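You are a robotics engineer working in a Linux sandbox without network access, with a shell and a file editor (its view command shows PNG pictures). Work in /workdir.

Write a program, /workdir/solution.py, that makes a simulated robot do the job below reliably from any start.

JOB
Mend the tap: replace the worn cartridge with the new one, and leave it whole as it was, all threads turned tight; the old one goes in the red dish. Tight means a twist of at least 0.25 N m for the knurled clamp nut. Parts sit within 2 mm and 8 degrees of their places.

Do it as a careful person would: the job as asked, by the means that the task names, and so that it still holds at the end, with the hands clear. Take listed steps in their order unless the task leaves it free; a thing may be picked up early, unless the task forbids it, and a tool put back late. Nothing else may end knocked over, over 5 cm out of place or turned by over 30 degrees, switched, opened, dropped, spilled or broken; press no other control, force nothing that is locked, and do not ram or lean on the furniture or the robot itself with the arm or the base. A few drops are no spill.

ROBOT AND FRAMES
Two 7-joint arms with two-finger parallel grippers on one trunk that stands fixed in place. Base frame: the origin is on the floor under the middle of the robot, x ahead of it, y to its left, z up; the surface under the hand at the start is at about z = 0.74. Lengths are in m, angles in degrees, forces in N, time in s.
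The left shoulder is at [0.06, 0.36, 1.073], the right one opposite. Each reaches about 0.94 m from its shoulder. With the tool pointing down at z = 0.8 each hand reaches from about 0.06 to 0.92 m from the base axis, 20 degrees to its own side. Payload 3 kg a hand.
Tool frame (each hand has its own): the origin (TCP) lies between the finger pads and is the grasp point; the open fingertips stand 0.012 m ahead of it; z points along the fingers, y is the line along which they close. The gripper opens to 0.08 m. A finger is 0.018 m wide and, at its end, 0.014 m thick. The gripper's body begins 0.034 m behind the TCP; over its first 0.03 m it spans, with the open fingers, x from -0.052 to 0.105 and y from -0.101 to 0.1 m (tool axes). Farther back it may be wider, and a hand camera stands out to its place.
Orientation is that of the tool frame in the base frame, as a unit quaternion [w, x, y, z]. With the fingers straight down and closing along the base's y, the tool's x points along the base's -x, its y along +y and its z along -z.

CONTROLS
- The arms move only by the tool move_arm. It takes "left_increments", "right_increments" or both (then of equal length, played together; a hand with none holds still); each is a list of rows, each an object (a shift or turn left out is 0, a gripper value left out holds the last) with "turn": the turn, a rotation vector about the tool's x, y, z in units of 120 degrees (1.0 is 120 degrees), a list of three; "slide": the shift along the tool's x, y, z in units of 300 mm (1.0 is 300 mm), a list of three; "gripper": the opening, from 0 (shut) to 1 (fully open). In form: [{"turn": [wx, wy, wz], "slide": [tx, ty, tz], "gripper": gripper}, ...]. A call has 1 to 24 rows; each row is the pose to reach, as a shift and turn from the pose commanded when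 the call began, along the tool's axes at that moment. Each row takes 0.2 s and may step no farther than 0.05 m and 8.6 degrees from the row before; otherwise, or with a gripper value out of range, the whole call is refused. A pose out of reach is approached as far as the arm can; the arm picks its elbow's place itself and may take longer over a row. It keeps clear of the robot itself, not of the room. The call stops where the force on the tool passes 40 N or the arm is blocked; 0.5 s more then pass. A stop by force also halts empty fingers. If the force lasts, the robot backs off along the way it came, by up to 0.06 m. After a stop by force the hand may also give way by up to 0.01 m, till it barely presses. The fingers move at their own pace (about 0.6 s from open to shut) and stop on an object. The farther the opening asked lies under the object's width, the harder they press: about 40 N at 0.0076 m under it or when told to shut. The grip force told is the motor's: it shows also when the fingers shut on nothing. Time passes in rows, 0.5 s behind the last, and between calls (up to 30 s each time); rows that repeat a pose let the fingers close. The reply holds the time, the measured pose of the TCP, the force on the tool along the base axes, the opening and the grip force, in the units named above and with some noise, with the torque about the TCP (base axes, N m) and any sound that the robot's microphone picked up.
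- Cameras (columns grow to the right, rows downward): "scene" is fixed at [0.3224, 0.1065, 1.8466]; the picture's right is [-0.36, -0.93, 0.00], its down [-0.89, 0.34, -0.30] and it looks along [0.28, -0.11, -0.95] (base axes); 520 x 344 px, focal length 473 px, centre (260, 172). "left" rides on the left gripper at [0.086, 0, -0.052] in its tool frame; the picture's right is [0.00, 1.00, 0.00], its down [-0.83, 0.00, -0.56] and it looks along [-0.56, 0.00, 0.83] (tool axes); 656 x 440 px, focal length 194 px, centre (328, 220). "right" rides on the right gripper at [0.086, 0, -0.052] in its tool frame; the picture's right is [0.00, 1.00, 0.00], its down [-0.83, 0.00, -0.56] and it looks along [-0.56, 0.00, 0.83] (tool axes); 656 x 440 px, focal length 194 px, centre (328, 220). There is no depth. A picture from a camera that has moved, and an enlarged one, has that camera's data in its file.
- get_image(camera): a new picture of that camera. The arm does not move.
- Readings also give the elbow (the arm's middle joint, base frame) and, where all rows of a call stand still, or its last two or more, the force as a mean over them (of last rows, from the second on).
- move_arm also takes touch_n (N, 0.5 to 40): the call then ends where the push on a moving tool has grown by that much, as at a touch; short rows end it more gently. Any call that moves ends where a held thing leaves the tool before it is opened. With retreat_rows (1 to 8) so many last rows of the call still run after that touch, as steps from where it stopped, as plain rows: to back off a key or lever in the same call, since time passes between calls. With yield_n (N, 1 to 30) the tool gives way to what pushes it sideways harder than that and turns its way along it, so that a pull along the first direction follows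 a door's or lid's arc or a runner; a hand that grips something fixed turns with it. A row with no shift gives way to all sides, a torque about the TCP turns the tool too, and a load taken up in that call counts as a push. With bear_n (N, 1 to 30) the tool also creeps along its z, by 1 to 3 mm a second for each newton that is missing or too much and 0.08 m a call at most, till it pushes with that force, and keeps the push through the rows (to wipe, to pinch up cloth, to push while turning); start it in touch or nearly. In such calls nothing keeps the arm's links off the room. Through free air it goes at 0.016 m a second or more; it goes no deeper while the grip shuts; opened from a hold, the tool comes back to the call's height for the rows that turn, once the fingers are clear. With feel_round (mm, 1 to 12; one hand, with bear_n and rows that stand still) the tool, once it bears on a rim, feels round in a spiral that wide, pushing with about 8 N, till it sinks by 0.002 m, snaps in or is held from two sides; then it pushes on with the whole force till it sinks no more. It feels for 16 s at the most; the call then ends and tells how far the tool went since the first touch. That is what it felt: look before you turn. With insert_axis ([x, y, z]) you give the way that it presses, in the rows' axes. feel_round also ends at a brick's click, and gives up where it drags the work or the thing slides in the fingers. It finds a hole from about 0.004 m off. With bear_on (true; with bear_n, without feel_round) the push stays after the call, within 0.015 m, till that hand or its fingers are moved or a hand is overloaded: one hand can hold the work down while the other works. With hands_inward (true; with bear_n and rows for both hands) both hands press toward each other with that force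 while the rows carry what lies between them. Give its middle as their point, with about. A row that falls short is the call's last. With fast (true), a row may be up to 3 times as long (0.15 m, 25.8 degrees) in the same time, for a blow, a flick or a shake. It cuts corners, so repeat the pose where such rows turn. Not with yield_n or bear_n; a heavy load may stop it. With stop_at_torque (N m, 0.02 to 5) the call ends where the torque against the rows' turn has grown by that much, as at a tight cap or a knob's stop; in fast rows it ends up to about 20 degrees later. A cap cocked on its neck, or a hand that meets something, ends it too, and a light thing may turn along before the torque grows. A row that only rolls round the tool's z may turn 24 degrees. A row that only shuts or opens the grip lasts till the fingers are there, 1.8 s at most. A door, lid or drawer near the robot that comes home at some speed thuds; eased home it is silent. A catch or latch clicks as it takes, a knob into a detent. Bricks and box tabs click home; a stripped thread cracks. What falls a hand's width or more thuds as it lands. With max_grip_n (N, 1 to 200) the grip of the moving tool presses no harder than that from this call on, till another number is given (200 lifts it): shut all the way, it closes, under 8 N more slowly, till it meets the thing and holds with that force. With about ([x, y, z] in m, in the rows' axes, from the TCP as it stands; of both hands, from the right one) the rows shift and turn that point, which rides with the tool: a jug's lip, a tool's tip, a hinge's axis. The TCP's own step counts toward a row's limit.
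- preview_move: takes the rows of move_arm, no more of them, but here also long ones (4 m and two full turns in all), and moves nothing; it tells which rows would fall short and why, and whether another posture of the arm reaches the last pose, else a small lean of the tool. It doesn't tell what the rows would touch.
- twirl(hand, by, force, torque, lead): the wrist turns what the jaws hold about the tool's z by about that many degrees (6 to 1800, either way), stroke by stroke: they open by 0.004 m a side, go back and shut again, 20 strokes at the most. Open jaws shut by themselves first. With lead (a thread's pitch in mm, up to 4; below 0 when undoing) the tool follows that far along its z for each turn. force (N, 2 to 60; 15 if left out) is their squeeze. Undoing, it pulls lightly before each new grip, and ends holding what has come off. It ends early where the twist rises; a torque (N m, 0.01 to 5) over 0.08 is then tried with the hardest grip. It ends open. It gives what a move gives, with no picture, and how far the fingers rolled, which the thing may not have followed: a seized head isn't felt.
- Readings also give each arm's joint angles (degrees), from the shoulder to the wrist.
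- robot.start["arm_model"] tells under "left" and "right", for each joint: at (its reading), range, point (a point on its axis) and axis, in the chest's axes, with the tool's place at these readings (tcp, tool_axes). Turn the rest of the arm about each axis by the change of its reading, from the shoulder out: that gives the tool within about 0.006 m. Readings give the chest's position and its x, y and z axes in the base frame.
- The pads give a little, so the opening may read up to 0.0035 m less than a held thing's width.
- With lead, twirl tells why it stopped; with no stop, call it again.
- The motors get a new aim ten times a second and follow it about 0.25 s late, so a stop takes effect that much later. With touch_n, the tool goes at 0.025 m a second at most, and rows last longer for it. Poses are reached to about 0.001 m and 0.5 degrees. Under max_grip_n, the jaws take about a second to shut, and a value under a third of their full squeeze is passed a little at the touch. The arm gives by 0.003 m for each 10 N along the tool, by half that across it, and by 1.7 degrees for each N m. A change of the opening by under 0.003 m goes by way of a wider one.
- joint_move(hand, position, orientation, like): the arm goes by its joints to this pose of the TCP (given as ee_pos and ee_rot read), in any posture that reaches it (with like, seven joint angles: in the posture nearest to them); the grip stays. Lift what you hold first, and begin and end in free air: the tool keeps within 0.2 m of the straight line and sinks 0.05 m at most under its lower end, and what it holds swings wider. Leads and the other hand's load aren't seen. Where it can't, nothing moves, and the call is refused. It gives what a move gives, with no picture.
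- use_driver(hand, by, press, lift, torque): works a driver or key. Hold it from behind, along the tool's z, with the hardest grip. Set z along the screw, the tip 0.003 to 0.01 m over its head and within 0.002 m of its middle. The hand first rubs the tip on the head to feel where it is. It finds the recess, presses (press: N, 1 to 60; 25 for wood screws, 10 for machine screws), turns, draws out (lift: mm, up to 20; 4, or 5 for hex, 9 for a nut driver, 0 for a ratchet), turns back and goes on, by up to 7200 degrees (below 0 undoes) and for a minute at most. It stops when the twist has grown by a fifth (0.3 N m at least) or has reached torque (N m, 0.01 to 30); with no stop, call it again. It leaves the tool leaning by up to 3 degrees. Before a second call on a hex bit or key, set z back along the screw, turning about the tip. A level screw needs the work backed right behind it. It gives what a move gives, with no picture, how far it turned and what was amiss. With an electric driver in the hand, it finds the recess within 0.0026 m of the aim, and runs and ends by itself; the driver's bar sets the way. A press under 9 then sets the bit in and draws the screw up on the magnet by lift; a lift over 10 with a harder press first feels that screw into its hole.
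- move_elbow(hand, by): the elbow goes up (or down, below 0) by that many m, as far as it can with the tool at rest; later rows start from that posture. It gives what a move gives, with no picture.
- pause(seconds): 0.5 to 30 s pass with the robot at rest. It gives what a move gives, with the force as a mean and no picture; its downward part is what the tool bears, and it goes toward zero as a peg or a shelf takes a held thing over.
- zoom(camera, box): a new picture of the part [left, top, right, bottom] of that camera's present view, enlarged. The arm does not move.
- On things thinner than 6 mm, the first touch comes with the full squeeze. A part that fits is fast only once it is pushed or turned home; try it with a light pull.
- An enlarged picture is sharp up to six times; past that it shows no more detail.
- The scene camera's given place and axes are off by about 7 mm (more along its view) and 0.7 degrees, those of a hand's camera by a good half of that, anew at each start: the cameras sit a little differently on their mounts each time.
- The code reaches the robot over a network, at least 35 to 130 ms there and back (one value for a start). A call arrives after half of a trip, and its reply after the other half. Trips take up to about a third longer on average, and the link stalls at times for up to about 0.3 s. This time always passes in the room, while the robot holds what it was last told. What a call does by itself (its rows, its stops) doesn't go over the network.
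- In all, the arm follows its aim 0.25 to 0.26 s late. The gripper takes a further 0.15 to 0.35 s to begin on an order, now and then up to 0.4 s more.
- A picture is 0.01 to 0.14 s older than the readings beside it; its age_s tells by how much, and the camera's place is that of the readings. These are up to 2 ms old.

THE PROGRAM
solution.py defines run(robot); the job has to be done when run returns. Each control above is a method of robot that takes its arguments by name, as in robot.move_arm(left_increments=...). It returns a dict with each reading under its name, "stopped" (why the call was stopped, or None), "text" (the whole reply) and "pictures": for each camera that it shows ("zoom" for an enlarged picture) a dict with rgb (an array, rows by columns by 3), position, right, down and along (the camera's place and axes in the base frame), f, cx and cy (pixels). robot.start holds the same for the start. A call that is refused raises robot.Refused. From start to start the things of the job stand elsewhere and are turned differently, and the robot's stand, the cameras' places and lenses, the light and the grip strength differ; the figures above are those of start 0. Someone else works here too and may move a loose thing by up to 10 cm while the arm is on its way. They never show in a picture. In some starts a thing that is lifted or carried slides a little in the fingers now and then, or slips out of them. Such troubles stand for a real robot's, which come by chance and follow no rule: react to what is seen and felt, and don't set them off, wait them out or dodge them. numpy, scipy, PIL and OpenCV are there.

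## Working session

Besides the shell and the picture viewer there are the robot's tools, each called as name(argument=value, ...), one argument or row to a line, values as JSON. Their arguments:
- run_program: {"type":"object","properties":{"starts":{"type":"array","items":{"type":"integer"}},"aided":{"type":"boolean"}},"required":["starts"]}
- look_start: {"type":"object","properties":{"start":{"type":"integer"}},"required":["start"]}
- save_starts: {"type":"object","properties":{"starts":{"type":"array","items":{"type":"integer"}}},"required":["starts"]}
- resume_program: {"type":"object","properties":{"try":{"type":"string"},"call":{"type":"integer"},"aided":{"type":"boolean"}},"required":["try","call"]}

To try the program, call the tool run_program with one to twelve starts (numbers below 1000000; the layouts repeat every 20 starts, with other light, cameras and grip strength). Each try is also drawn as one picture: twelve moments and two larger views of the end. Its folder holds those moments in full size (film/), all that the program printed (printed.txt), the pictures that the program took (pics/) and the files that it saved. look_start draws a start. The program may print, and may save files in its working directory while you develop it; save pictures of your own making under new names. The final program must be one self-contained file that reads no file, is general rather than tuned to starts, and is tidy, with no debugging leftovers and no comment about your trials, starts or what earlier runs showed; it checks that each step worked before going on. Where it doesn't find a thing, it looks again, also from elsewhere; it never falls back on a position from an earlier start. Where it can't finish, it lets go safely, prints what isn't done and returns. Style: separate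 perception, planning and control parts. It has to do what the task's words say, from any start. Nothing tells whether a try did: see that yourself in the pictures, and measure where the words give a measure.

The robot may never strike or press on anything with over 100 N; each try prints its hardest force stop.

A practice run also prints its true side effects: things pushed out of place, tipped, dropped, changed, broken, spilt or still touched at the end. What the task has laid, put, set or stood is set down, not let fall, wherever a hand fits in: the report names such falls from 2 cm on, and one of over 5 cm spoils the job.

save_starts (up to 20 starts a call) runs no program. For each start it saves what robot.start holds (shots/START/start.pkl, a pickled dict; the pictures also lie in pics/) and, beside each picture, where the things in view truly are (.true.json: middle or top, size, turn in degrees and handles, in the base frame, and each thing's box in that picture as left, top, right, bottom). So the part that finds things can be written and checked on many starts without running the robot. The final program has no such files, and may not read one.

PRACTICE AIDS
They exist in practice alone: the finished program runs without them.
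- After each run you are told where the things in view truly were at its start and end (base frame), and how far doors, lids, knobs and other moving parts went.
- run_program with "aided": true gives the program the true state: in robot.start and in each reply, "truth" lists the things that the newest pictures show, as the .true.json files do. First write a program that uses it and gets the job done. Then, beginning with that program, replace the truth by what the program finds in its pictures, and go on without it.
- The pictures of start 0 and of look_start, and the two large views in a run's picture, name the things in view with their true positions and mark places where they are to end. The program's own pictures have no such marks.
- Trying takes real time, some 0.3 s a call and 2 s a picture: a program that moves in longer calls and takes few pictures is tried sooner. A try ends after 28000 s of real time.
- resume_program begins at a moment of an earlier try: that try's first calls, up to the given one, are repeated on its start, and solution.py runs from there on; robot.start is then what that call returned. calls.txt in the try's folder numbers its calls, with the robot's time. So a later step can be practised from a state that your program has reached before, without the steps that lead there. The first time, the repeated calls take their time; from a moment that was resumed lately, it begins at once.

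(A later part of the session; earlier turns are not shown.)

```bash
cd /workdir && cat src/e_planning.py src/f_control.py
```

```text
# ======================================================================================
# Planning: which hand takes a part how, and where it sets it down
# ======================================================================================

SIDES = {"left": 1, "right": -1}
OTHER = {"left": "right", "right": "left"}
ARM_LENGTH = 0.705
WRIST_RANGE = 145
TRAVEL_HEIGHT = 0.225
ROOM = 0.02


def shoulder(side):
    return np.array([0.06, 0.36 * SIDES[side], 1.073])


def easy_yaw(side, position):
    """The hand's yaw at this position with its wrist in the middle of its range."""
    x, y, _ = position - shoulder(side)
    return np.degrees(np.arctan2(y, x)) - 45 * SIDES[side]


def stretch(side, tool):
    """How much of its length the arm needs to bring its wrist joint to where this pose wants it."""
    x, y, z = apply(inverse(backed(tool, 0.21)), shoulder(side))
    return np.hypot(np.hypot(x, y) - 0.088, z) / ARM_LENGTH


def within_reach(side, tool):
    """The pose, drawn towards the shoulder as far as is needed."""
    inward = (shoulder(side) - tool[:3, 3]) * [1, 1, 0]
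    poses = (shifted(tool, share * inward) for share in np.arange(0, 1, 0.005))
    return next((pose for pose in poses if stretch(side, pose) <= 1), tool)


def strain(side, tool):
    """How awkward the pose is for the arm; infinite where it cannot get there."""
    length = stretch(side, tool)
    wrist = abs(wrap(tool_angles(tool)[0] - easy_yaw(side, tool[:3, 3]))) / WRIST_RANGE
    return np.inf if max(length, wrist) > 1 else length ** 4 + 0.5 * wrist ** 2


def natural_joints(arm, side, tool):
    """The joint angles that reach the pose with the elbow straight up, clear of the walls; None if there are none."""
    home = frame(arm["tcp"])
    home[:3, :3] = np.transpose(arm["tool_axes"])
    goal = shifted(tool, arm["point"][0] - shoulder(side))

    def miss(free):
        pose = home
        for point, axis, turn in reversed([*zip(arm["point"], arm["axis"], np.insert(free, 2, 0) - arm["at"])]):
            pose = swung(pose, point, turn * np.array(axis))
        return difference(pose, goal) / [MM, MM, MM, 0.3, 0.3, 0.3]

    yaw = easy_yaw(side, tool[:3, 3])
    wrist = np.clip(SIDES[side] * wrap(tool_angles(tool)[0] - yaw), -WRIST_RANGE, WRIST_RANGE) - 45
    guess = [-SIDES[side] * yaw - 45, 15, 110, 0, 60, wrist]
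    found = least_squares(miss, guess, bounds=np.delete(arm["range"], 2, axis=0).T + [[4], [-4]], max_nfev=25)
    return np.insert(found.x, 2, 0) if found.cost < 1 else None


@dataclass(frozen=True, eq=False)
class Grip:
    """The hand's pose in a part's frame, and the part's width between the fingers."""

    pose: np.ndarray
    width: float

    @property
    def opening(self):
        return min(self.width + 0.03, 0.08)

    @property
    def open_hand(self):
        return gripper(round(self.opening / MM))

    def passes(self, part):
        """Whether the fingers are clear of the rest of the part as they close."""
        return gripper(round(self.width / MM) + 4).distance(apply(inverse(self.pose), part.model.skin)).min() > 0


def is_plain(hold, slack=8):
    """Whether the hand holds the part from above its top, as fitting it needs."""
    return tilt_of(hold) > 180 - slack


def top_grips(part, leans=(0,)):
    """Grips from above the part's top, each with its cost."""
    for spin, lean in itertools.product(range(0, 360, 15), leans):
        grip = Grip(backed(frame(part.grip * UP, spin, pitch=180 + lean), 4 * MM if lean else 0), part.width)
        if grip.passes(part):
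            yield abs(wrap(spin, 180)) / 90 * {0: 0, 180: 0.3, 360: 1}[part.period] + (3 if lean else 0), grip


def fallen_grips(part, pose):
    """Grips from straight above on a part that lies on its side or its head, each with its cost."""
    floor = apply(pose, part.model.corners)[:, 2].min()
    for (point, width, across), spin in itertools.product(part.spots, range(0, 360, 15)):
        closing = pose[:3, :3] @ (heading(spin) if across is None else np.multiply(across, 1 - spin / 90))
        if abs(closing[2]) < 0.26 and (across is None or spin % 180 == 0):
            tool = tool_pose(apply(pose, point), np.degrees(np.arctan2(closing[1], closing[0])) - 90)
            grip = Grip(inverse(pose) @ at_height(tool, max(tool[2, 3], floor + 0.0145)), width)
            if grip.passes(part):
                yield 5 * abs(closing[2]) + min(cost for cost, _ in second_grips(part, grip)), grip


def second_grips(part, held):
    """Grips for the other hand on a part that is held already, with costs for coming close to the first hand."""
    for cost, grip in top_grips(part):
        ways = [(inverse(backed(grip.pose, back)) @ backed(held.pose, away), grip.open_hand, held.open_hand)
                for back, away in ((0, 0), (0.025, 0), (0, 0.025))]
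        gap = min(min(one.distance(apply(way, other.skin)).min(), other.distance(apply(inverse(way), one.skin)).min())
                  for way, one, other in ways)
        yield cost + (3 * max(0, 1 - gap / 0.015) if gap > 3 * MM else np.inf), grip


def crowding(model, poses, obstacles):
    """By how much the model's solids lack room to the obstacles at the worst of these poses."""
    near = obstacles[flat_distance(obstacles, poses[0][:3, 3]) < 0.2]
    local = np.vstack([apply(inverse(pose), near) for pose in poses])
    return sum(max(0, 1 - solid.distance(local).min(initial=ROOM) / ROOM) ** 2 for solid in model.solids)


def wall_gap(scene, points):
    return np.minimum(points[..., 1] - scene.walls[0], scene.walls[1] - points[..., 1])


def hand_cost(scene, side, tool, hand, obstacles):
    """The cost of having this open hand come down to this pose."""
    cost, corners = strain(side, tool), apply(tool, hand.corners)
    gap = wall_gap(scene, corners).min()
    if np.isinf(cost) or corners[:, 2].min() < scene.height - MM or gap < 0:
        return np.inf
    cost += 6 * max(0, 1 - gap / 0.06) ** 2
    return cost + 6 * crowding(hand, [backed(tool, back) for back in (0, 0.04, 0.08)], obstacles)


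def seatings(scene, part, side, hold):
    """The hand's poses that put the held part on its seat, each with its cost."""
    for turn in range(0, 360, part.period or 15):
        tool = scene.seat(part) @ frame(yaw=turn) @ inverse(hold)
        yield strain(side, tool), tool


def cheapest(options, what):
    cost, *choice = min(options, key=lambda option: option[0], default=(np.inf,))
    if np.isinf(cost):
        raise Trouble(f"no hand can {what}")
    return choice


def plan_grip(scene, part, sides, onward):
    """The hand and its grip on the part; onward(side, hold) tells whether the hand could go on from there."""
    pose = scene.pose(part)
    obstacles = scene.obstacles(part, *([TAP, *scene.mounted] if scene.on_tap(part) else []))
    grips = top_grips(part, (0, -20, 20)) if tilt_of(pose) < 45 else fallen_grips(part, pose)
    options = []
    for (cost, grip), side in itertools.product(grips, sides):
        cost += hand_cost(scene, side, pose @ grip.pose, grip.open_hand, obstacles)
        if np.isfinite(cost):
            options.append((cost + (0 if onward(side, inverse(grip.pose)) else 3), side, grip))
    return cheapest(options, f"get hold of the {part.name}")


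def plan_seating(scene, part, side, hold):
    return cheapest(seatings(scene, part, side, hold), f"bring the {part.name} to the tap")[0]


def plan_setting(scene, part, side, hold, grip, places):
    """The pose in which to set the held part down at the best of the places, given with their costs.

    It is set upright if it is held from above, and else the way it lay."""
    rest = frame() if is_plain(hold, 45) else grounded(part.model, frame(pitch=180) @ hold)
    obstacles, options = scene.obstacles(part), []
    for (cost, place), yaw in itertools.product(places, range(0, 360, 20)):
        pose = frame(place, yaw) @ rest
        cost += hand_cost(scene, side, pose @ inverse(hold), grip.open_hand, obstacles)
        if np.isfinite(cost):
            overhang = not scene.top[tuple(cell_of(apply(pose, part.model.corners)).T)].all()
            options.append((cost + 6 * crowding(part.model, [pose], obstacles) + 3 * overhang, pose))
    return cheapest(options, f"set the {part.name} down")[0]


def parking_places(scene, part, sides, near):
    """The best few places on bare table that these hands reach: roomy, and away from tall things, edges and walls."""
    obstacles = scene.obstacles(part)
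    low, tall = scene.bare.copy(), np.ones_like(scene.bare)
    low[tuple(cell_of(obstacles).T)] = False
    tall[tuple(cell_of(obstacles[obstacles[:, 2] > scene.height + 0.04]).T)] = False
    room, headroom, inland = (ndimage.distance_transform_edt(np.pad(free, 1))[1:-1, 1:-1] * CELL
                              for free in (low, tall, scene.top))
    wants = [(12, 0.08 - room), (6, 0.16 - headroom), (8, 0.13 - inland), (8, 0.22 - wall_gap(scene, CELLS)),
             *((10, flat_distance(CELLS, shoulder(side)) - 0.67) for side in sides)]
    costs = flat_distance(CELLS, near) + sum(weight * np.maximum(lack, 0) for weight, lack in wants)
    costs[room < 0.045] = np.inf
    for _ in range(4):
        best = np.unravel_index(costs.argmin(), costs.shape)
        yield costs[best] * 3, np.r_[CELLS[best], scene.height]
        costs[flat_distance(CELLS, CELLS[best]) < 0.04] = np.inf


def plan_handover(scene, arms, part, side, hold, width):
    """The holding hand's pose, leaning towards the other hand above the table, and the other hand's grip."""
    middle = np.array([0.52, 0, scene.height + 0.33])
    options = []
    for cost, grip in second_grips(part, Grip(inverse(hold), width)):
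        between = hold @ grip.pose
        lean = (-SIDES[side] * tilt_of(between) / 2, 0)
        for yaw in range(0, 360, 15):
            tool = tool_pose(middle, yaw, lean)
            mirrored = (tool @ between)[:3, 2] @ (tool[:3, 2] * [1, -1, 1])
            options.append((cost + strain(side, tool) + strain(OTHER[side], tool @ between) + 10 * (1 - mirrored),
                            tool, grip))
    for cost, tool, grip in sorted(options, key=lambda option: option[0])[:12]:
        poses = ((side, tool), (OTHER[side], tool @ hold @ grip.pose))
        if cost < 10 and all(natural_joints(arms[arm], arm, pose) is not None for arm, pose in poses):
            return tool, grip
    raise Trouble(f"the {part.name} cannot be passed to the other hand")


def plan_route(scene, side, start, goal):
    """The poses that lead up, over the things on the table and to above the goal."""
    way = np.linspace(start[:3, 3], goal[:3, 3], 12)
    passed = scene.clutter[flat_distance(scene.clutter[:, None], way).min(axis=1) < 0.07]
    height = max(scene.height + TRAVEL_HEIGHT, passed[:, 2].max(initial=0) + 0.03)
    rise = [at_height(start, height)] if start[2, 3] < height - 0.005 else []
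    return [within_reach(side, pose) for pose in (*rise, at_height(goal, max(height, goal[2, 3])))]


def calibration_poses(side, tap):
    """Poses that show the tap from all round, some leaning and some off to a side."""
    for turn, lean, ahead, aside in ((-110, 0, 0.04, 0.05), (-50, -24, 0.02, 0), (15, 20, -0.06, 0),
                                     (70, 0, -0.04, -0.05), (125, -22, 0, 0.03)):
        yaw = easy_yaw(side, tap[:3, 3]) + turn
        position = tap[:3, 3] + ahead * heading(yaw) + aside * heading(yaw + 90) + 0.265 * UP
        yield within_reach(side, tool_pose(position, yaw, lean * heading(yaw - 90)[:2]))


def vantages(scene, side, place):
    """Poses that show a place from three sides, past whatever the hand holds."""
    for turn, aside in ((0, 0.08), (110, -0.08), (-110, 0.08)):
        yaw = easy_yaw(side, place) + turn
        position = np.r_[place[:2], scene.height + 0.29] + aside * heading(yaw + 90)
        position[:2] = np.clip(position[:2], [0.42, scene.walls[0] + 0.16], [np.inf, scene.walls[1] - 0.16])
        yield within_reach(side, tool_pose(position, yaw))


def nearest_side(place):
    return min(SIDES, key=lambda side: flat_distance(place, shoulder(side)))


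def lookout(side, turn=0):
    return tool_pose((0.52, 0.25 * SIDES[side], 1.15), turn)


def lookouts(scene, side, place):
    """Hands, poses and areas for a search: round the place if one is given, then everywhere."""
    for pose in vantages(scene, side, place) if place is not None else ():
        yield side, pose, flat_distance(CELLS, place) < 0.25
    for turn, looker in itertools.product((0, 50, -50), (side, OTHER[side])):
        yield looker, lookout(looker, turn), scene.top


def rest_pose(side):
    return tool_pose((0.5, 0.35 * SIDES[side], 1.3), 0)


# ======================================================================================
# Control: the arms, their fingers and their cameras
# ======================================================================================


class Link:
    """The robot's controls, its latest readings and what it has heard."""

    def __init__(self, robot):
        self.robot, self.readings, self.sounds = robot, dict(robot.start), ""
        self.arms = robot.start["arm_model"]

    def call(self, control, **arguments):
        try:
            reply = getattr(self.robot, control)(**arguments)
        except self.robot.Refused as refusal:
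            raise Trouble(f"the robot refused {control} ({refusal})") from refusal
        self.readings.update(reply)
        self.sounds += reply.get("heard") or ""
        return reply


class Hand:
    """One arm. Its rows count from the pose last commanded, which aim keeps track of.

    While it holds a part, grip is how that was taken and hold is the part's pose in the tool frame."""

    def __init__(self, link, side):
        self.link, self.side, self.mount = link, side, MOUNT
        self.part = self.grip = self.hold = None
        self.resync()

    def read(self, name):
        return self.link.readings[f"{self.side}_{name}"]

    @property
    def pose(self):
        pose = frame(self.read("ee_pos"))
        pose[:3, :3] = Rotation.from_quat(np.roll(self.read("ee_rot"), -1)).as_matrix()
        return pose

    @property
    def width(self):
        return self.read("gripper_width")

    def load(self):
        return [(self.part.model, self.pose @ self.hold)] if self.part else []

    def distance(self, pose):
        return np.linalg.norm(self.pose[:3, 3] - pose[:3, 3])

    def resync(self):
        self.aim, self.doubt = self.pose, 1.0

    def check_hold(self, reply):
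        if self.part and ("left the tool" in (reply["stopped"] or "") or self.width < self.grip.width - 0.006):
            name = self.part.name
            self.release()
            raise Trouble(f"the {name} slipped out of the fingers")

    def play(self, poses, opening=None, **options):
        """Run through the poses in one call."""
        rows = []
        for pose in poses:
            step = difference(inverse(self.aim) @ pose, np.eye(4))
            rows.append({"slide": list(step[:3] / 0.3), "turn": list(step[3:] / 120)})
            if opening is not None:
                rows[-1]["gripper"] = opening / 0.08
        reply = self.link.call("move_arm", **{f"{self.side}_increments": rows}, **options)
        self.doubt += (4 * np.linalg.norm(poses[-1][:3, 3] - self.aim[:3, 3])) ** 2
        self.aim = poses[-1]
        if reply["stopped"] or "bear_n" in options or self.distance(self.aim) > 0.008:
            self.resync()
        self.check_hold(reply)
        return reply

    def move(self, goal, step=0.045, **options):
        """Go straight to the goal and ease in; tells whether a touch ended the move."""
        yaw, lean = tool_angles(goal)
        middle = easy_yaw(self.side, goal[:3, 3])
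        end = np.r_[goal[:3, 3], middle + wrap(yaw - middle), lean]
        while True:
            yaw, lean = tool_angles(self.aim)
            by_joint = easy_yaw(self.side, self.aim[:3, 3]) + SIDES[self.side] * (45 + self.read("joint angles")[6])
            start = np.r_[self.aim[:3, 3], by_joint + wrap(yaw - by_joint), lean]
            if flat_distance(end, start) < 0.1 and abs(wrap(end[3] - start[3])) < 30:
                end[3] = start[3] + wrap(end[3] - start[3])
            change = end - start
            length = max(np.linalg.norm(change[:3]), np.linalg.norm(change[3:]) * step / 7.5, 1e-6)
            count = int(np.ceil(length / step))
            shares = [row / count for row in range(1, min(count, 19) + 1)]
            if count <= 19:
                easing = [1 - rest / length for rest in (0.02, 0.008, 0.002) if rest < 0.7 * length / count]
                shares[-1:] = [*easing, 1, 1]
            poses = [tool_pose(row[:3], row[3], row[4:]) for row in start + np.outer(shares, change)]
            reply = self.play(poses, **options)
            if reply["stopped"] and "touch_n" in options:
                return True
            if reply["stopped"] or self.distance(poses[-1]) > 0.015:
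                raise Trouble(f"the {self.side} arm did not get to its goal")
            if count <= 19:
                self.correct_aim(length)
                return False

    def correct_aim(self, length):
        """Readings are noisy and sums of rows drift: after a free move, weigh one against the other."""
        if length > 0.0015 and np.linalg.norm(self.read("wrist_force")) < 2.5:
            gain = (self.doubt + 0.01) / (self.doubt + 1.01)
            self.aim, self.doubt = nudged(self.aim, gain * difference(self.pose, self.aim)), gain

    def swing(self, goal):
        """Go by the joints, in free air, to the goal in the arm's natural posture."""
        joints = natural_joints(self.link.arms[self.side], self.side, goal)
        if joints is None:
            raise Trouble(f"the {self.side} arm has no good posture for its goal")
        orientation = np.roll(Rotation.from_matrix(goal[:3, :3]).as_quat(), 1)
        reply = self.link.call("joint_move", hand=self.side, position=goal[:3, 3].tolist(),
                               orientation=orientation.tolist(), like=joints.tolist())
        self.resync()
        self.check_hold(reply)
        if self.distance(goal) > 0.01:
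            raise Trouble(f"the {self.side} arm did not get to its goal")

    def straighten(self):
        """Take back the swing that the elbow gathers as the hand goes about, if this pose allows it."""
        swung_out = abs(self.read("joint angles")[2]) > 15
        if swung_out and natural_joints(self.link.arms[self.side], self.side, self.aim) is not None:
            self.swing(self.aim)

    def set_fingers(self, opening):
        self.link.call("move_arm", **{f"{self.side}_increments": [{"gripper": max(opening, 0) / 0.08}]})

    def grasp(self, part, grip, hold):
        """Close no further than a firm grip needs, so that the fingers catch nothing else if the part slips."""
        self.set_fingers(grip.width - 0.009)
        if abs(self.width - grip.width) > 0.004:
            self.set_fingers(grip.opening)
            raise Trouble(f"the fingers did not close on the {part.name}")
        self.part, self.grip, self.hold = part, grip, shifted(hold, [0, -(hold @ grip.pose)[1, 3], 0])

    def release(self):
        self.part = None
        self.set_fingers(self.grip.opening)

    def feel_in(self):
        """Press gently and feel round till what is held sinks into its place."""
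        self.play([self.aim] * 3, bear_n=8, feel_round=3)

    def twirl(self, **arguments):
        """Turn what lies between the fingers; tells why that ended, if it ended early."""
        reply = self.link.call("twirl", hand=self.side, force=20, **arguments)
        self.resync()
        return reply["stopped"] or ""

    def look(self, point=None, size=None):
        """A picture of the hand's camera: whole, or enlarged to show so many m around the point."""
        if point is None:
            picture = self.link.call("get_image", camera=self.side)["pictures"][self.side]
        else:
            whole = self.link.robot.start["pictures"][self.side]
            limits = np.array(whole["rgb"].shape[1::-1], float)
            x, y, depth = apply(inverse(self.pose @ self.mount), point)
            scale = whole["f"] / max(depth, 0.02)
            half = limits / 2 * np.clip(scale * size / limits[1], 1 / 6, 1)
            middle = np.clip([whole["cx"] + scale * x, whole["cy"] + scale * y], half, limits - half)
            box = [*map(float, middle - half), *map(float, middle + half)]
            picture = self.link.call("zoom", camera=self.side, box=box)["pictures"]["zoom"]
        return View(picture, self.pose, self.mount, self.width)

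    def closeup(self, thing, pose, margin=0.03):
        return self.look(apply(pose, thing.model.middle), 0.8 * np.linalg.norm(thing.model.size) + margin)
```

```bash
cd /workdir && cat src/g_job.py dev/tail.py dev/build.sh dev/lg.sh
```

```text
# ======================================================================================
# The job
# ======================================================================================

ATTEMPTS = 7
SEATED = 1.5 * MM
THREAD_START = 8.5 * MM
TORQUES = (0.4, 0.4, 0.4, 0.32)


class Job:
    """Each step starts from what is known of the scene, so that it can be begun anew after a mishap."""

    def __init__(self, robot):
        self.link, self.scene = Link(robot), Scene()
        self.hands = {side: Hand(self.link, side) for side in SIDES}
        self.hand = self.hands["right"]

    def steps(self):
        return [("look the table over", self.survey),
                *((f"take the {part.name} off", functools.partial(self.put_aside, part)) for part in (LEVER, DOME, NUT)),
                ("put the worn cartridge in the red dish", self.discard),
                *((f"fit the {part.name}", functools.partial(self.fit, part)) for part in (NEW, NUT, DOME, LEVER)),
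                ("check the work and clear the hands", self.finish)]

    # ---- going and looking

    def travel(self, side, goal):
        """Bring this hand over the goal, with the other one out of its way."""
        for other in self.hands.values():
            resting = flat_distance(other.pose[:3, 3], rest_pose(other.side)[:3, 3]) < 0.02
            if other.side != side and not resting and flat_distance(other.pose[:3, 3], goal[:3, 3]) < 0.45:
                self.follow_route(other, rest_pose(other.side))
        self.hand = self.hands[side]
        self.follow_route(self.hand, goal)

    def follow_route(self, hand, goal):
        for pose in plan_route(self.scene, hand.side, hand.aim, goal):
            if np.linalg.norm(difference(pose, hand.aim) / [MM, MM, MM, 1, 1, 1]) > 1:
                hand.move(pose)

    def rise(self):
        self.follow_route(self.hand, self.hand.aim)

    def overviews(self):
        views = []
        for side in SIDES:
            self.travel(side, lookout(side))
            views.append(self.hand.look())
        self.scene.outline_table(views)
        return views

    def closeup(self, thing, pose, margin=0.03):
        return self.hand.look(apply(pose, thing.model.middle), 0.8 * np.linalg.norm(thing.model.size) + margin)

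    def inspect(self, thing):
        """Look whether the thing is where it is thought to be, and note its exact pose."""
        scene = self.scene
        seen = scene.fit_again(self.closeup(thing, scene.pose(thing)), thing, self.hand.load())
        if seen.score < FAINT:
            scene.forget(thing)
            raise Trouble(f"the {thing.name} is not where it was")
        if thing not in scene.mounted:
            scene.loose[thing] = seen.pose
        return seen.pose

    def inspect_on_tap(self, part):
        """Look whether the part is on the tap, and note whether it is seated."""
        scene = self.scene
        seen = scene.fit_on_tap(self.closeup(part, shifted(scene.seat(part), 0.01 * UP), 0.05), part)
        scene.forget(part)
        if seen.score > FAINT:
            offset = difference(seen.pose, scene.seat(part))
            if offset[2] < SEATED and tilt_of(seen.pose) < 2.5 and (not part.period or abs(offset[5]) < 6):
                scene.mounted.append(part)
            else:
                scene.loose[part] = seen.pose
        return part in scene.mounted

    def find(self, thing, side=None):
        """The thing's pose. If that is not known, search: with the given hand from afar, else first round the hand."""
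        scene, fallen = self.scene, isinstance(thing, Part) and side is None
        place = None if side else self.hand.pose[:3, 3]
        for looker, pose, area in lookouts(scene, side or self.hand.side, place):
            if scene.pose(thing) is not None:
                break
            self.travel(looker, pose)
            best = self.search_area(thing, area, fallen)
            if best and best.score > FAINT + 0.04:
                scene.loose[thing] = best.pose
        if scene.pose(thing) is None:
            raise Trouble(f"the {thing.name} is not found")
        return scene.pose(thing)

    def search_area(self, thing, area, fallen):
        """The best sighting in enlarged pictures of the places that the whole picture hints at."""
        view, best = self.hand.look(), None
        reach = 0.035 + thing.model.size[:2].min() / 3
        for tint in dict.fromkeys([thing.tint, None] if fallen else [thing.tint]):
            for place in itertools.islice(self.scene.hints(view, thing, tint, area), 6):
                closeup = self.hand.look(place + thing.model.middle[2] * UP, 2 * reach + thing.model.size.max())
                seen = self.scene.fit_around(closeup, thing, place, reach, fallen)
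                if seen.score > CLEAR:
                    return seen
                best = seen if best is None or seen.score > best.score else best
        return best

    def survey(self):
        scene = self.scene
        self.overviews()
        self.find(TAP, "right")
        for side in ("right", "left"):
            views = []
            for pose in calibration_poses(side, scene.loose[TAP]):
                self.travel(side, pose)
                views.append(self.closeup(TAP, scene.loose[TAP], 0))
            loaded = [(part.model, part.seat) for part in scene.mounted]
            guess = scene.loose.pop(TAP)
            self.hand.mount, seen = calibrate(views, guess, loaded)
            if seen.score < FAINT:
                raise Trouble("the views of the tap do not agree")
            scene.loose[TAP], scene.height = seen.pose, seen.pose[2, 3]
        views = self.overviews()
        self.find(DISH, "right")
        self.find(TRAY, "left")
        self.find(NEW, "left")
        scene.carve_clutter(views)

    # ---- taking and setting down

    def take(self, part, onward=lambda side, hold: True):
        """Have the part in the hand, held so that onward(side, hold) agrees; set it down in between if need be."""
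        for _ in range(3):
            if self.hand.part is not part:
                self.pick(part, onward)
            if onward(self.hand.side, self.hand.hold):
                return
            self.park(SIDES)
        raise Trouble(f"the {part.name} cannot be held as is needed")

    def pick(self, part, onward):
        scene = self.scene
        self.find(TAP)
        self.find(part)
        side, grip = plan_grip(scene, part, SIDES, onward)
        self.travel(side, backed(scene.pose(part) @ grip, 0.04))
        hand, on_tap = self.hand, scene.on_tap(part)
        self.inspect(TAP if part in scene.mounted else part)
        side, grip = plan_grip(scene, part, [side], onward)
        tool = scene.pose(part) @ grip
        self.travel(side, backed(tool, 0.04))
        hand.move(backed(tool, 0.04), opening=part.opening)
        if hand.move(tool, step=0.005, touch_n=5) and np.linalg.norm(hand.pose[:3, 3] - tool[:3, 3]) > 0.004:
            self.rise()
            scene.forget(part)
            raise Trouble("the fingers met something on their way down")
        pose = self.inspect(part)
        miss = difference(inverse(hand.pose) @ pose @ grip, np.eye(4))
        if max(abs(miss[:2])) > 1.5 * MM or abs(miss[5]) > 4:
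            hand.move(at_height(pose @ grip, hand.aim[2, 3]), step=0.003, touch_n=5)
        hold = inverse(hand.pose) @ pose
        if part is NUT and on_tap and pose[2, 3] < scene.seat(part)[2, 3] + THREAD_START:
            self.unscrew()
        hand.grasp(part, hold)
        scene.forget(part)
        if hand.move(shifted(hand.aim, (part.draw if on_tap else 0.02) * UP), step=0.004, touch_n=15):
            hand.release()
            raise Trouble("it does not come free")
        self.rise()

    def measure_hold(self):
        """Note where the part sits in the fingers; tells whether that could be seen."""
        hand = self.hand
        seen = fit_held(self.closeup(hand.part, hand.pose @ hand.hold), hand.part, hand.hold)
        if seen.score > FAINT:
            hand.hold = seen.pose
        return seen.score > FAINT

    def set_down(self, pose, into=None):
        """Lower the held part till it stands at the pose, let go, and look that it stays."""
        hand, part = self.hand, self.hand.part
        self.travel(hand.side, pose @ inverse(hand.hold))
        hand.move(shifted(pose @ inverse(hand.hold), 0.02 * UP))
        self.measure_hold()
        if into:
            self.inspect(into)
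        tool = pose @ inverse(hand.hold)
        hand.move(shifted(tool, 0.008 * UP), step=0.005, touch_n=3)
        if not hand.move(shifted(tool, -0.008 * UP), step=0.002, touch_n=3) or hand.pose[2, 3] > tool[2, 3] + 0.006:
            raise Trouble("it did not come to rest where the table is")
        self.scene.loose[part] = pose
        hand.release()
        self.rise()
        self.inspect(part)

    def park(self, sides):
        hand = self.hand
        places = list(parking_places(self.scene, hand.part, sides))
        self.set_down(plan_setting(self.scene, hand.part, hand.side, hand.hold, places))

    def put_aside(self, part):
        self.take(part)
        self.park([self.hand.side])

    def discard(self):
        scene = self.scene

        def plan(side, hold):
            return plan_setting(scene, WORN, side, hold, [(0, scene.loose[DISH][:3, 3] + 4 * MM * UP)])

        self.find(DISH)
        self.take(WORN, lambda side, hold: stretch(side, scene.loose[DISH] @ inverse(hold)) <= 1)
        self.travel(self.hand.side, plan(self.hand.side, self.hand.hold) @ inverse(self.hand.hold))
        self.inspect(DISH)
        self.set_down(plan(self.hand.side, self.hand.hold), into=DISH)
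        self.check_dish()

    def check_dish(self):
        middle = apply(self.scene.pose(WORN), WORN.model.middle)
        if np.abs(apply(inverse(self.inspect(DISH)), middle)[:2]).max() > 0.04:
            raise Trouble("the worn cartridge is not in the dish")

    # ---- work at the tap

    def unscrew(self):
        for _ in range(4):
            if "come off" in self.hand.twirl(by=-1500, lead=-2)["text"]:
                return
        self.scene.forget(NUT)
        raise Trouble("the nut does not come off its thread")

    def fit(self, part):
        scene = self.scene

        def can_seat(side, hold):
            return is_plain(hold) and any(np.isfinite(cost) for cost, _ in seatings(scene, part, side, hold))

        self.find(TAP)
        self.take(part, can_seat)
        if not (self.seat() or self.seat()):
            self.park([self.hand.side])
            raise Trouble("it does not go onto its seat")
        self.hand.release()
        fast = part is not NUT or self.screw_on()
        if not self.inspect_on_tap(part):
            raise Trouble("it is not seen on its seat")
        if not fast:
            raise Trouble("it does not get tight")
        self.rise()

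    def seat(self):
        """Bring the held part onto its seat, or the nut onto its thread; tells whether it got there."""
        scene, hand, part = self.scene, self.hand, self.hand.part
        self.travel(hand.side, plan_seating(scene, part, hand.side, hand.hold))
        self.inspect(TAP)
        for _ in range(3):
            hold = hand.hold
            hand.move(shifted(plan_seating(scene, part, hand.side, hold), (part.draw + 0.006) * UP))
            if not self.measure_hold():
                return False
            change = difference(hand.hold, hold)
            if max(abs(change[:2])) < 0.8 * MM and max(abs(change[3:])) < 1.5:
                break
        tool = plan_seating(scene, part, hand.side, hand.hold)
        self.link.sounds = ""

        def arrived():
            gap = hand.pose[2, 3] - tool[2, 3]
            return gap < (THREAD_START if part is NUT else 2 * MM) and (part is not LEVER or "snap" in self.link.sounds)

        hand.move(shifted(tool, -0.006 * UP), step=0.003, touch_n=4)
        for _ in range(2):
            if not arrived():
                hand.feel_in()
        return arrived()

    def face_nut(self, rise):
        """Put the open fingers squarely round the nut, with the wrist in the middle of its range."""
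        position = self.scene.seat(NUT)[:3, 3] + (NUT.grip + rise) * UP
        self.hand.move(tool_pose(position, easy_yaw(self.hand.side, position)), opening=NUT.opening)

    def screw_on(self):
        """Run the nut down till the twist has risen to one of the torques, which are all well over what is asked."""
        self.face_nut(0.005)
        tight = any("rose" in self.hand.twirl(by=1500, lead=2, torque=torque)["text"] for torque in TORQUES)
        self.face_nut(0)
        return tight

    def finish(self):
        self.travel(self.hand.side, tool_pose(self.find(DISH)[:3, 3], easy_yaw(self.hand.side, self.find(DISH)[:3, 3])))
        try:
            self.inspect(WORN)
            self.check_dish()
        except Trouble:
            self.discard()
        self.withdraw()

    def withdraw(self):
        for side in SIDES:
            self.travel(side, rest_pose(side))

    def give_up(self):
        """Set down what is held and clear the hands, as far as that goes."""
        for action in ([lambda: self.park([self.hand.side])] * 2 if self.hand.part else []) + [self.withdraw]:
            try:
                action()
            except Trouble as trouble:
                print(f"While letting go: {trouble}.")


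def run(robot):
    job = Job(robot)
    steps = job.steps()
    for index, (name, step) in enumerate(steps):
        for _ in range(ATTEMPTS):
            try:
                step()
                break
            except Trouble as trouble:
                print(f"Trying to {name}: {trouble}.")
        else:
            job.give_up()
            print("Not done: " + "; ".join(name for name, _ in steps[index:]) + ".")
            return
    print("The tap is mended.")


# ---- dev logging
import pickle as _pk, time as _tm, traceback as _tb, sys as _sys
np.set_printoptions(precision=4,suppress=True,linewidth=170)
_F=open('log.txt','w'); _print=print; _PATH=[]
def print(*a,**k):
    _print(*a,file=_F,flush=True)
    if not str(a[0]).startswith((' ','#')): _print(f'[{_N[0]}]',*a)
_LOG=[]; _N=[0]; _J=[None]; _TRUTH={}
_NAMES={LEVER:'tap lever',DOME:'chrome dome cover',NUT:'knurled clamp nut',WORN:'worn cartridge',NEW:'new cartridge',TAP:'mixer tap',DISH:'red dish',TRAY:'grey parts tray'}
_call=Link.call
def _c(self,control,**k):
    _N[0]+=1; r=_call(self,control,**k)
    for t in r.get('truth') or []: _TRUTH[t['name']]=t
    if 'left_elbow' in r: _PATH.append(dict(call=_N[0],control=control,**{k:r[k] for k in r if k.startswith(('left_','right_'))}))
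    if control=='twirl' or 'blocked' in (r.get('stopped') or ''): print('      >>',r['text'][:1500].replace('\n',' | '))
    st=r.get('stopped'); side=_J[0].hand.side; fn=_sys._getframe(1).f_code.co_name
    if r.get('heard') or (st and 'as much as' not in st) or control=='twirl' or 'bear_n' in k or 'stop_at_torque' in k or 'touch_n' in k or fn=='set_fingers':
        print(f"      #{_N[0]} t={r['t']:.0f} {control if control!='move_arm' else fn} {[x for x in k if 'incr' not in x]} p={r[side+'_ee_pos']} F={r[side+'_wrist_force']} Tz={r[side+'_ft_torque'][2]} w={r[side+'_gripper_width']} g={r[side+'_grasp_force']} {r.get('heard') or ''} {(st or '')[:110]} {r.get('fingers rolled','')}")
    return r
Link.call=_c
def _wrap(owner,name):
    f=getattr(owner,name) if owner else globals()[name]
    def g(*a,**k):
        t0=_tm.time(); r=f(*a,**k)
        th=next(x for x in a if isinstance(x,Thing)); v=next(x for x in a if isinstance(x,View))
        pose=v.tool@r.pose if name=='fit_held' else r.pose; extra=''
        if name=='fit_held': d=difference(r.pose,a[2]); extra=f'change {(d[:3]*1000).round(1)} {d[3:].round(1)} hold {(r.pose[:3,3]*1000).round(1)}'
        if name=='fit_on_tap': extra=f'gap {(difference(r.pose,a[0].seat(th))[:3]*1000).round(1)}'
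        t=_TRUTH.get(_NAMES[th])
        if t: extra+=f" err {((apply(pose,th.model.middle)-t['centre'])*1000).round(1)} tyaw {t['yaw']} ttilt {t['tilt']}"
        print(f"   #{_N[0]} {name} {th.name} s={r.score:.2f} p={pose[:3,3]} yaw={yaw_of(pose):.1f} tilt={tilt_of(pose):.1f} {extra} ({_tm.time()-t0:.1f}s)")
        _LOG[-1].update(kind=name,thing=th.name,pose=pose,score=r.score)
        return r
    setattr(owner,name,g) if owner else globals().__setitem__(name,g)
for _n in [n for n in dir(Scene) if n.startswith('fit_')]: _wrap(Scene,_n)
_wrap(None,'fit_held')
_look=Hand.look
def _l(self,*a,**k):
    v=_look(self,*a,**k); S=_J[0].scene
    _LOG.append(dict(call=_N[0],side=self.side,jpg=cv2.imencode('.png',v.rgb.astype(np.uint8))[1],f=v.f,c=v.centre+.5,tool=v.tool,mount=v.mount,width=self.width,truth=dict(_TRUTH),
        loose={t.name:p for t,p in S.loose.items()},mounted=[t.name for t in S.mounted],held=(self.part.name,self.hold) if self.part else None,height=S.height))
    return v
Hand.look=_l
_cal=calibrate
def calibrate(*a):
    m,s=_cal(*a); print(f'   calibrate s={s.score:.2f} mount',(difference(m,MOUNT)*[1e3,1e3,1e3,1,1,1]).round(2),'tap',s.pose[:3,3],round(yaw_of(s.pose),2)); return m,s
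def _trace(name):
    f=getattr(Job,name)
    def g(self,*a,**k):
        print(f"#{_N[0]} t={self.link.readings['t']:.0f} {name}",[x.name for x in a if isinstance(x,Thing)],self.hand.side); return f(self,*a,**k)
    setattr(Job,name,g)
for _n in ('pick','park','discard','fit','seat','finish'): _trace(_n)
_init=Job.__init__
def _i(self,robot): _J[0]=self; _init(self,robot)
Job.__init__=_i
_run=run
def run(robot):
    try: _run(robot)
    except Exception: _tb.print_exc(file=_sys.stdout)
    finally:
        S=_J[0].scene; _pk.dump(dict(path=_PATH,log=_LOG,top=S.top,bare=S.bare,clutter=S.clutter),open('log.pkl','wb'))
#!/bin/bash
# build.sh [tail files...]
cd /workdir; cat src/*.py "$@" > solution.py; python -c "import ast;ast.parse(open('solution.py').read())"; wc -l solution.py
#!/bin/bash
# lg.sh run from to  (call numbers)
d=$(ls -d /workdir/runs/$1* | head -1); f=$d/log.txt; [ -f $f ] || f=$d/printed.txt
awk -v a=${2:-0} -v b=${3:-99999} '{ if (match($0,/#[0-9]+/)) n=substr($0,RSTART+1,RLENGTH-1)+0; if (n>=a && n<=b) print }' $f | sed 's/; the commanded pose.*//; s/stopped in row \([0-9]*\) ([a-z]* hand): the force on the tool changed by as much as was asked/TOUCH\1/; s/ ttilt 0//; s/ tilt=0.0//; s/ ([0-9.]*s)$//; s/  */ /g' | cut -c1-${4:-190}
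```

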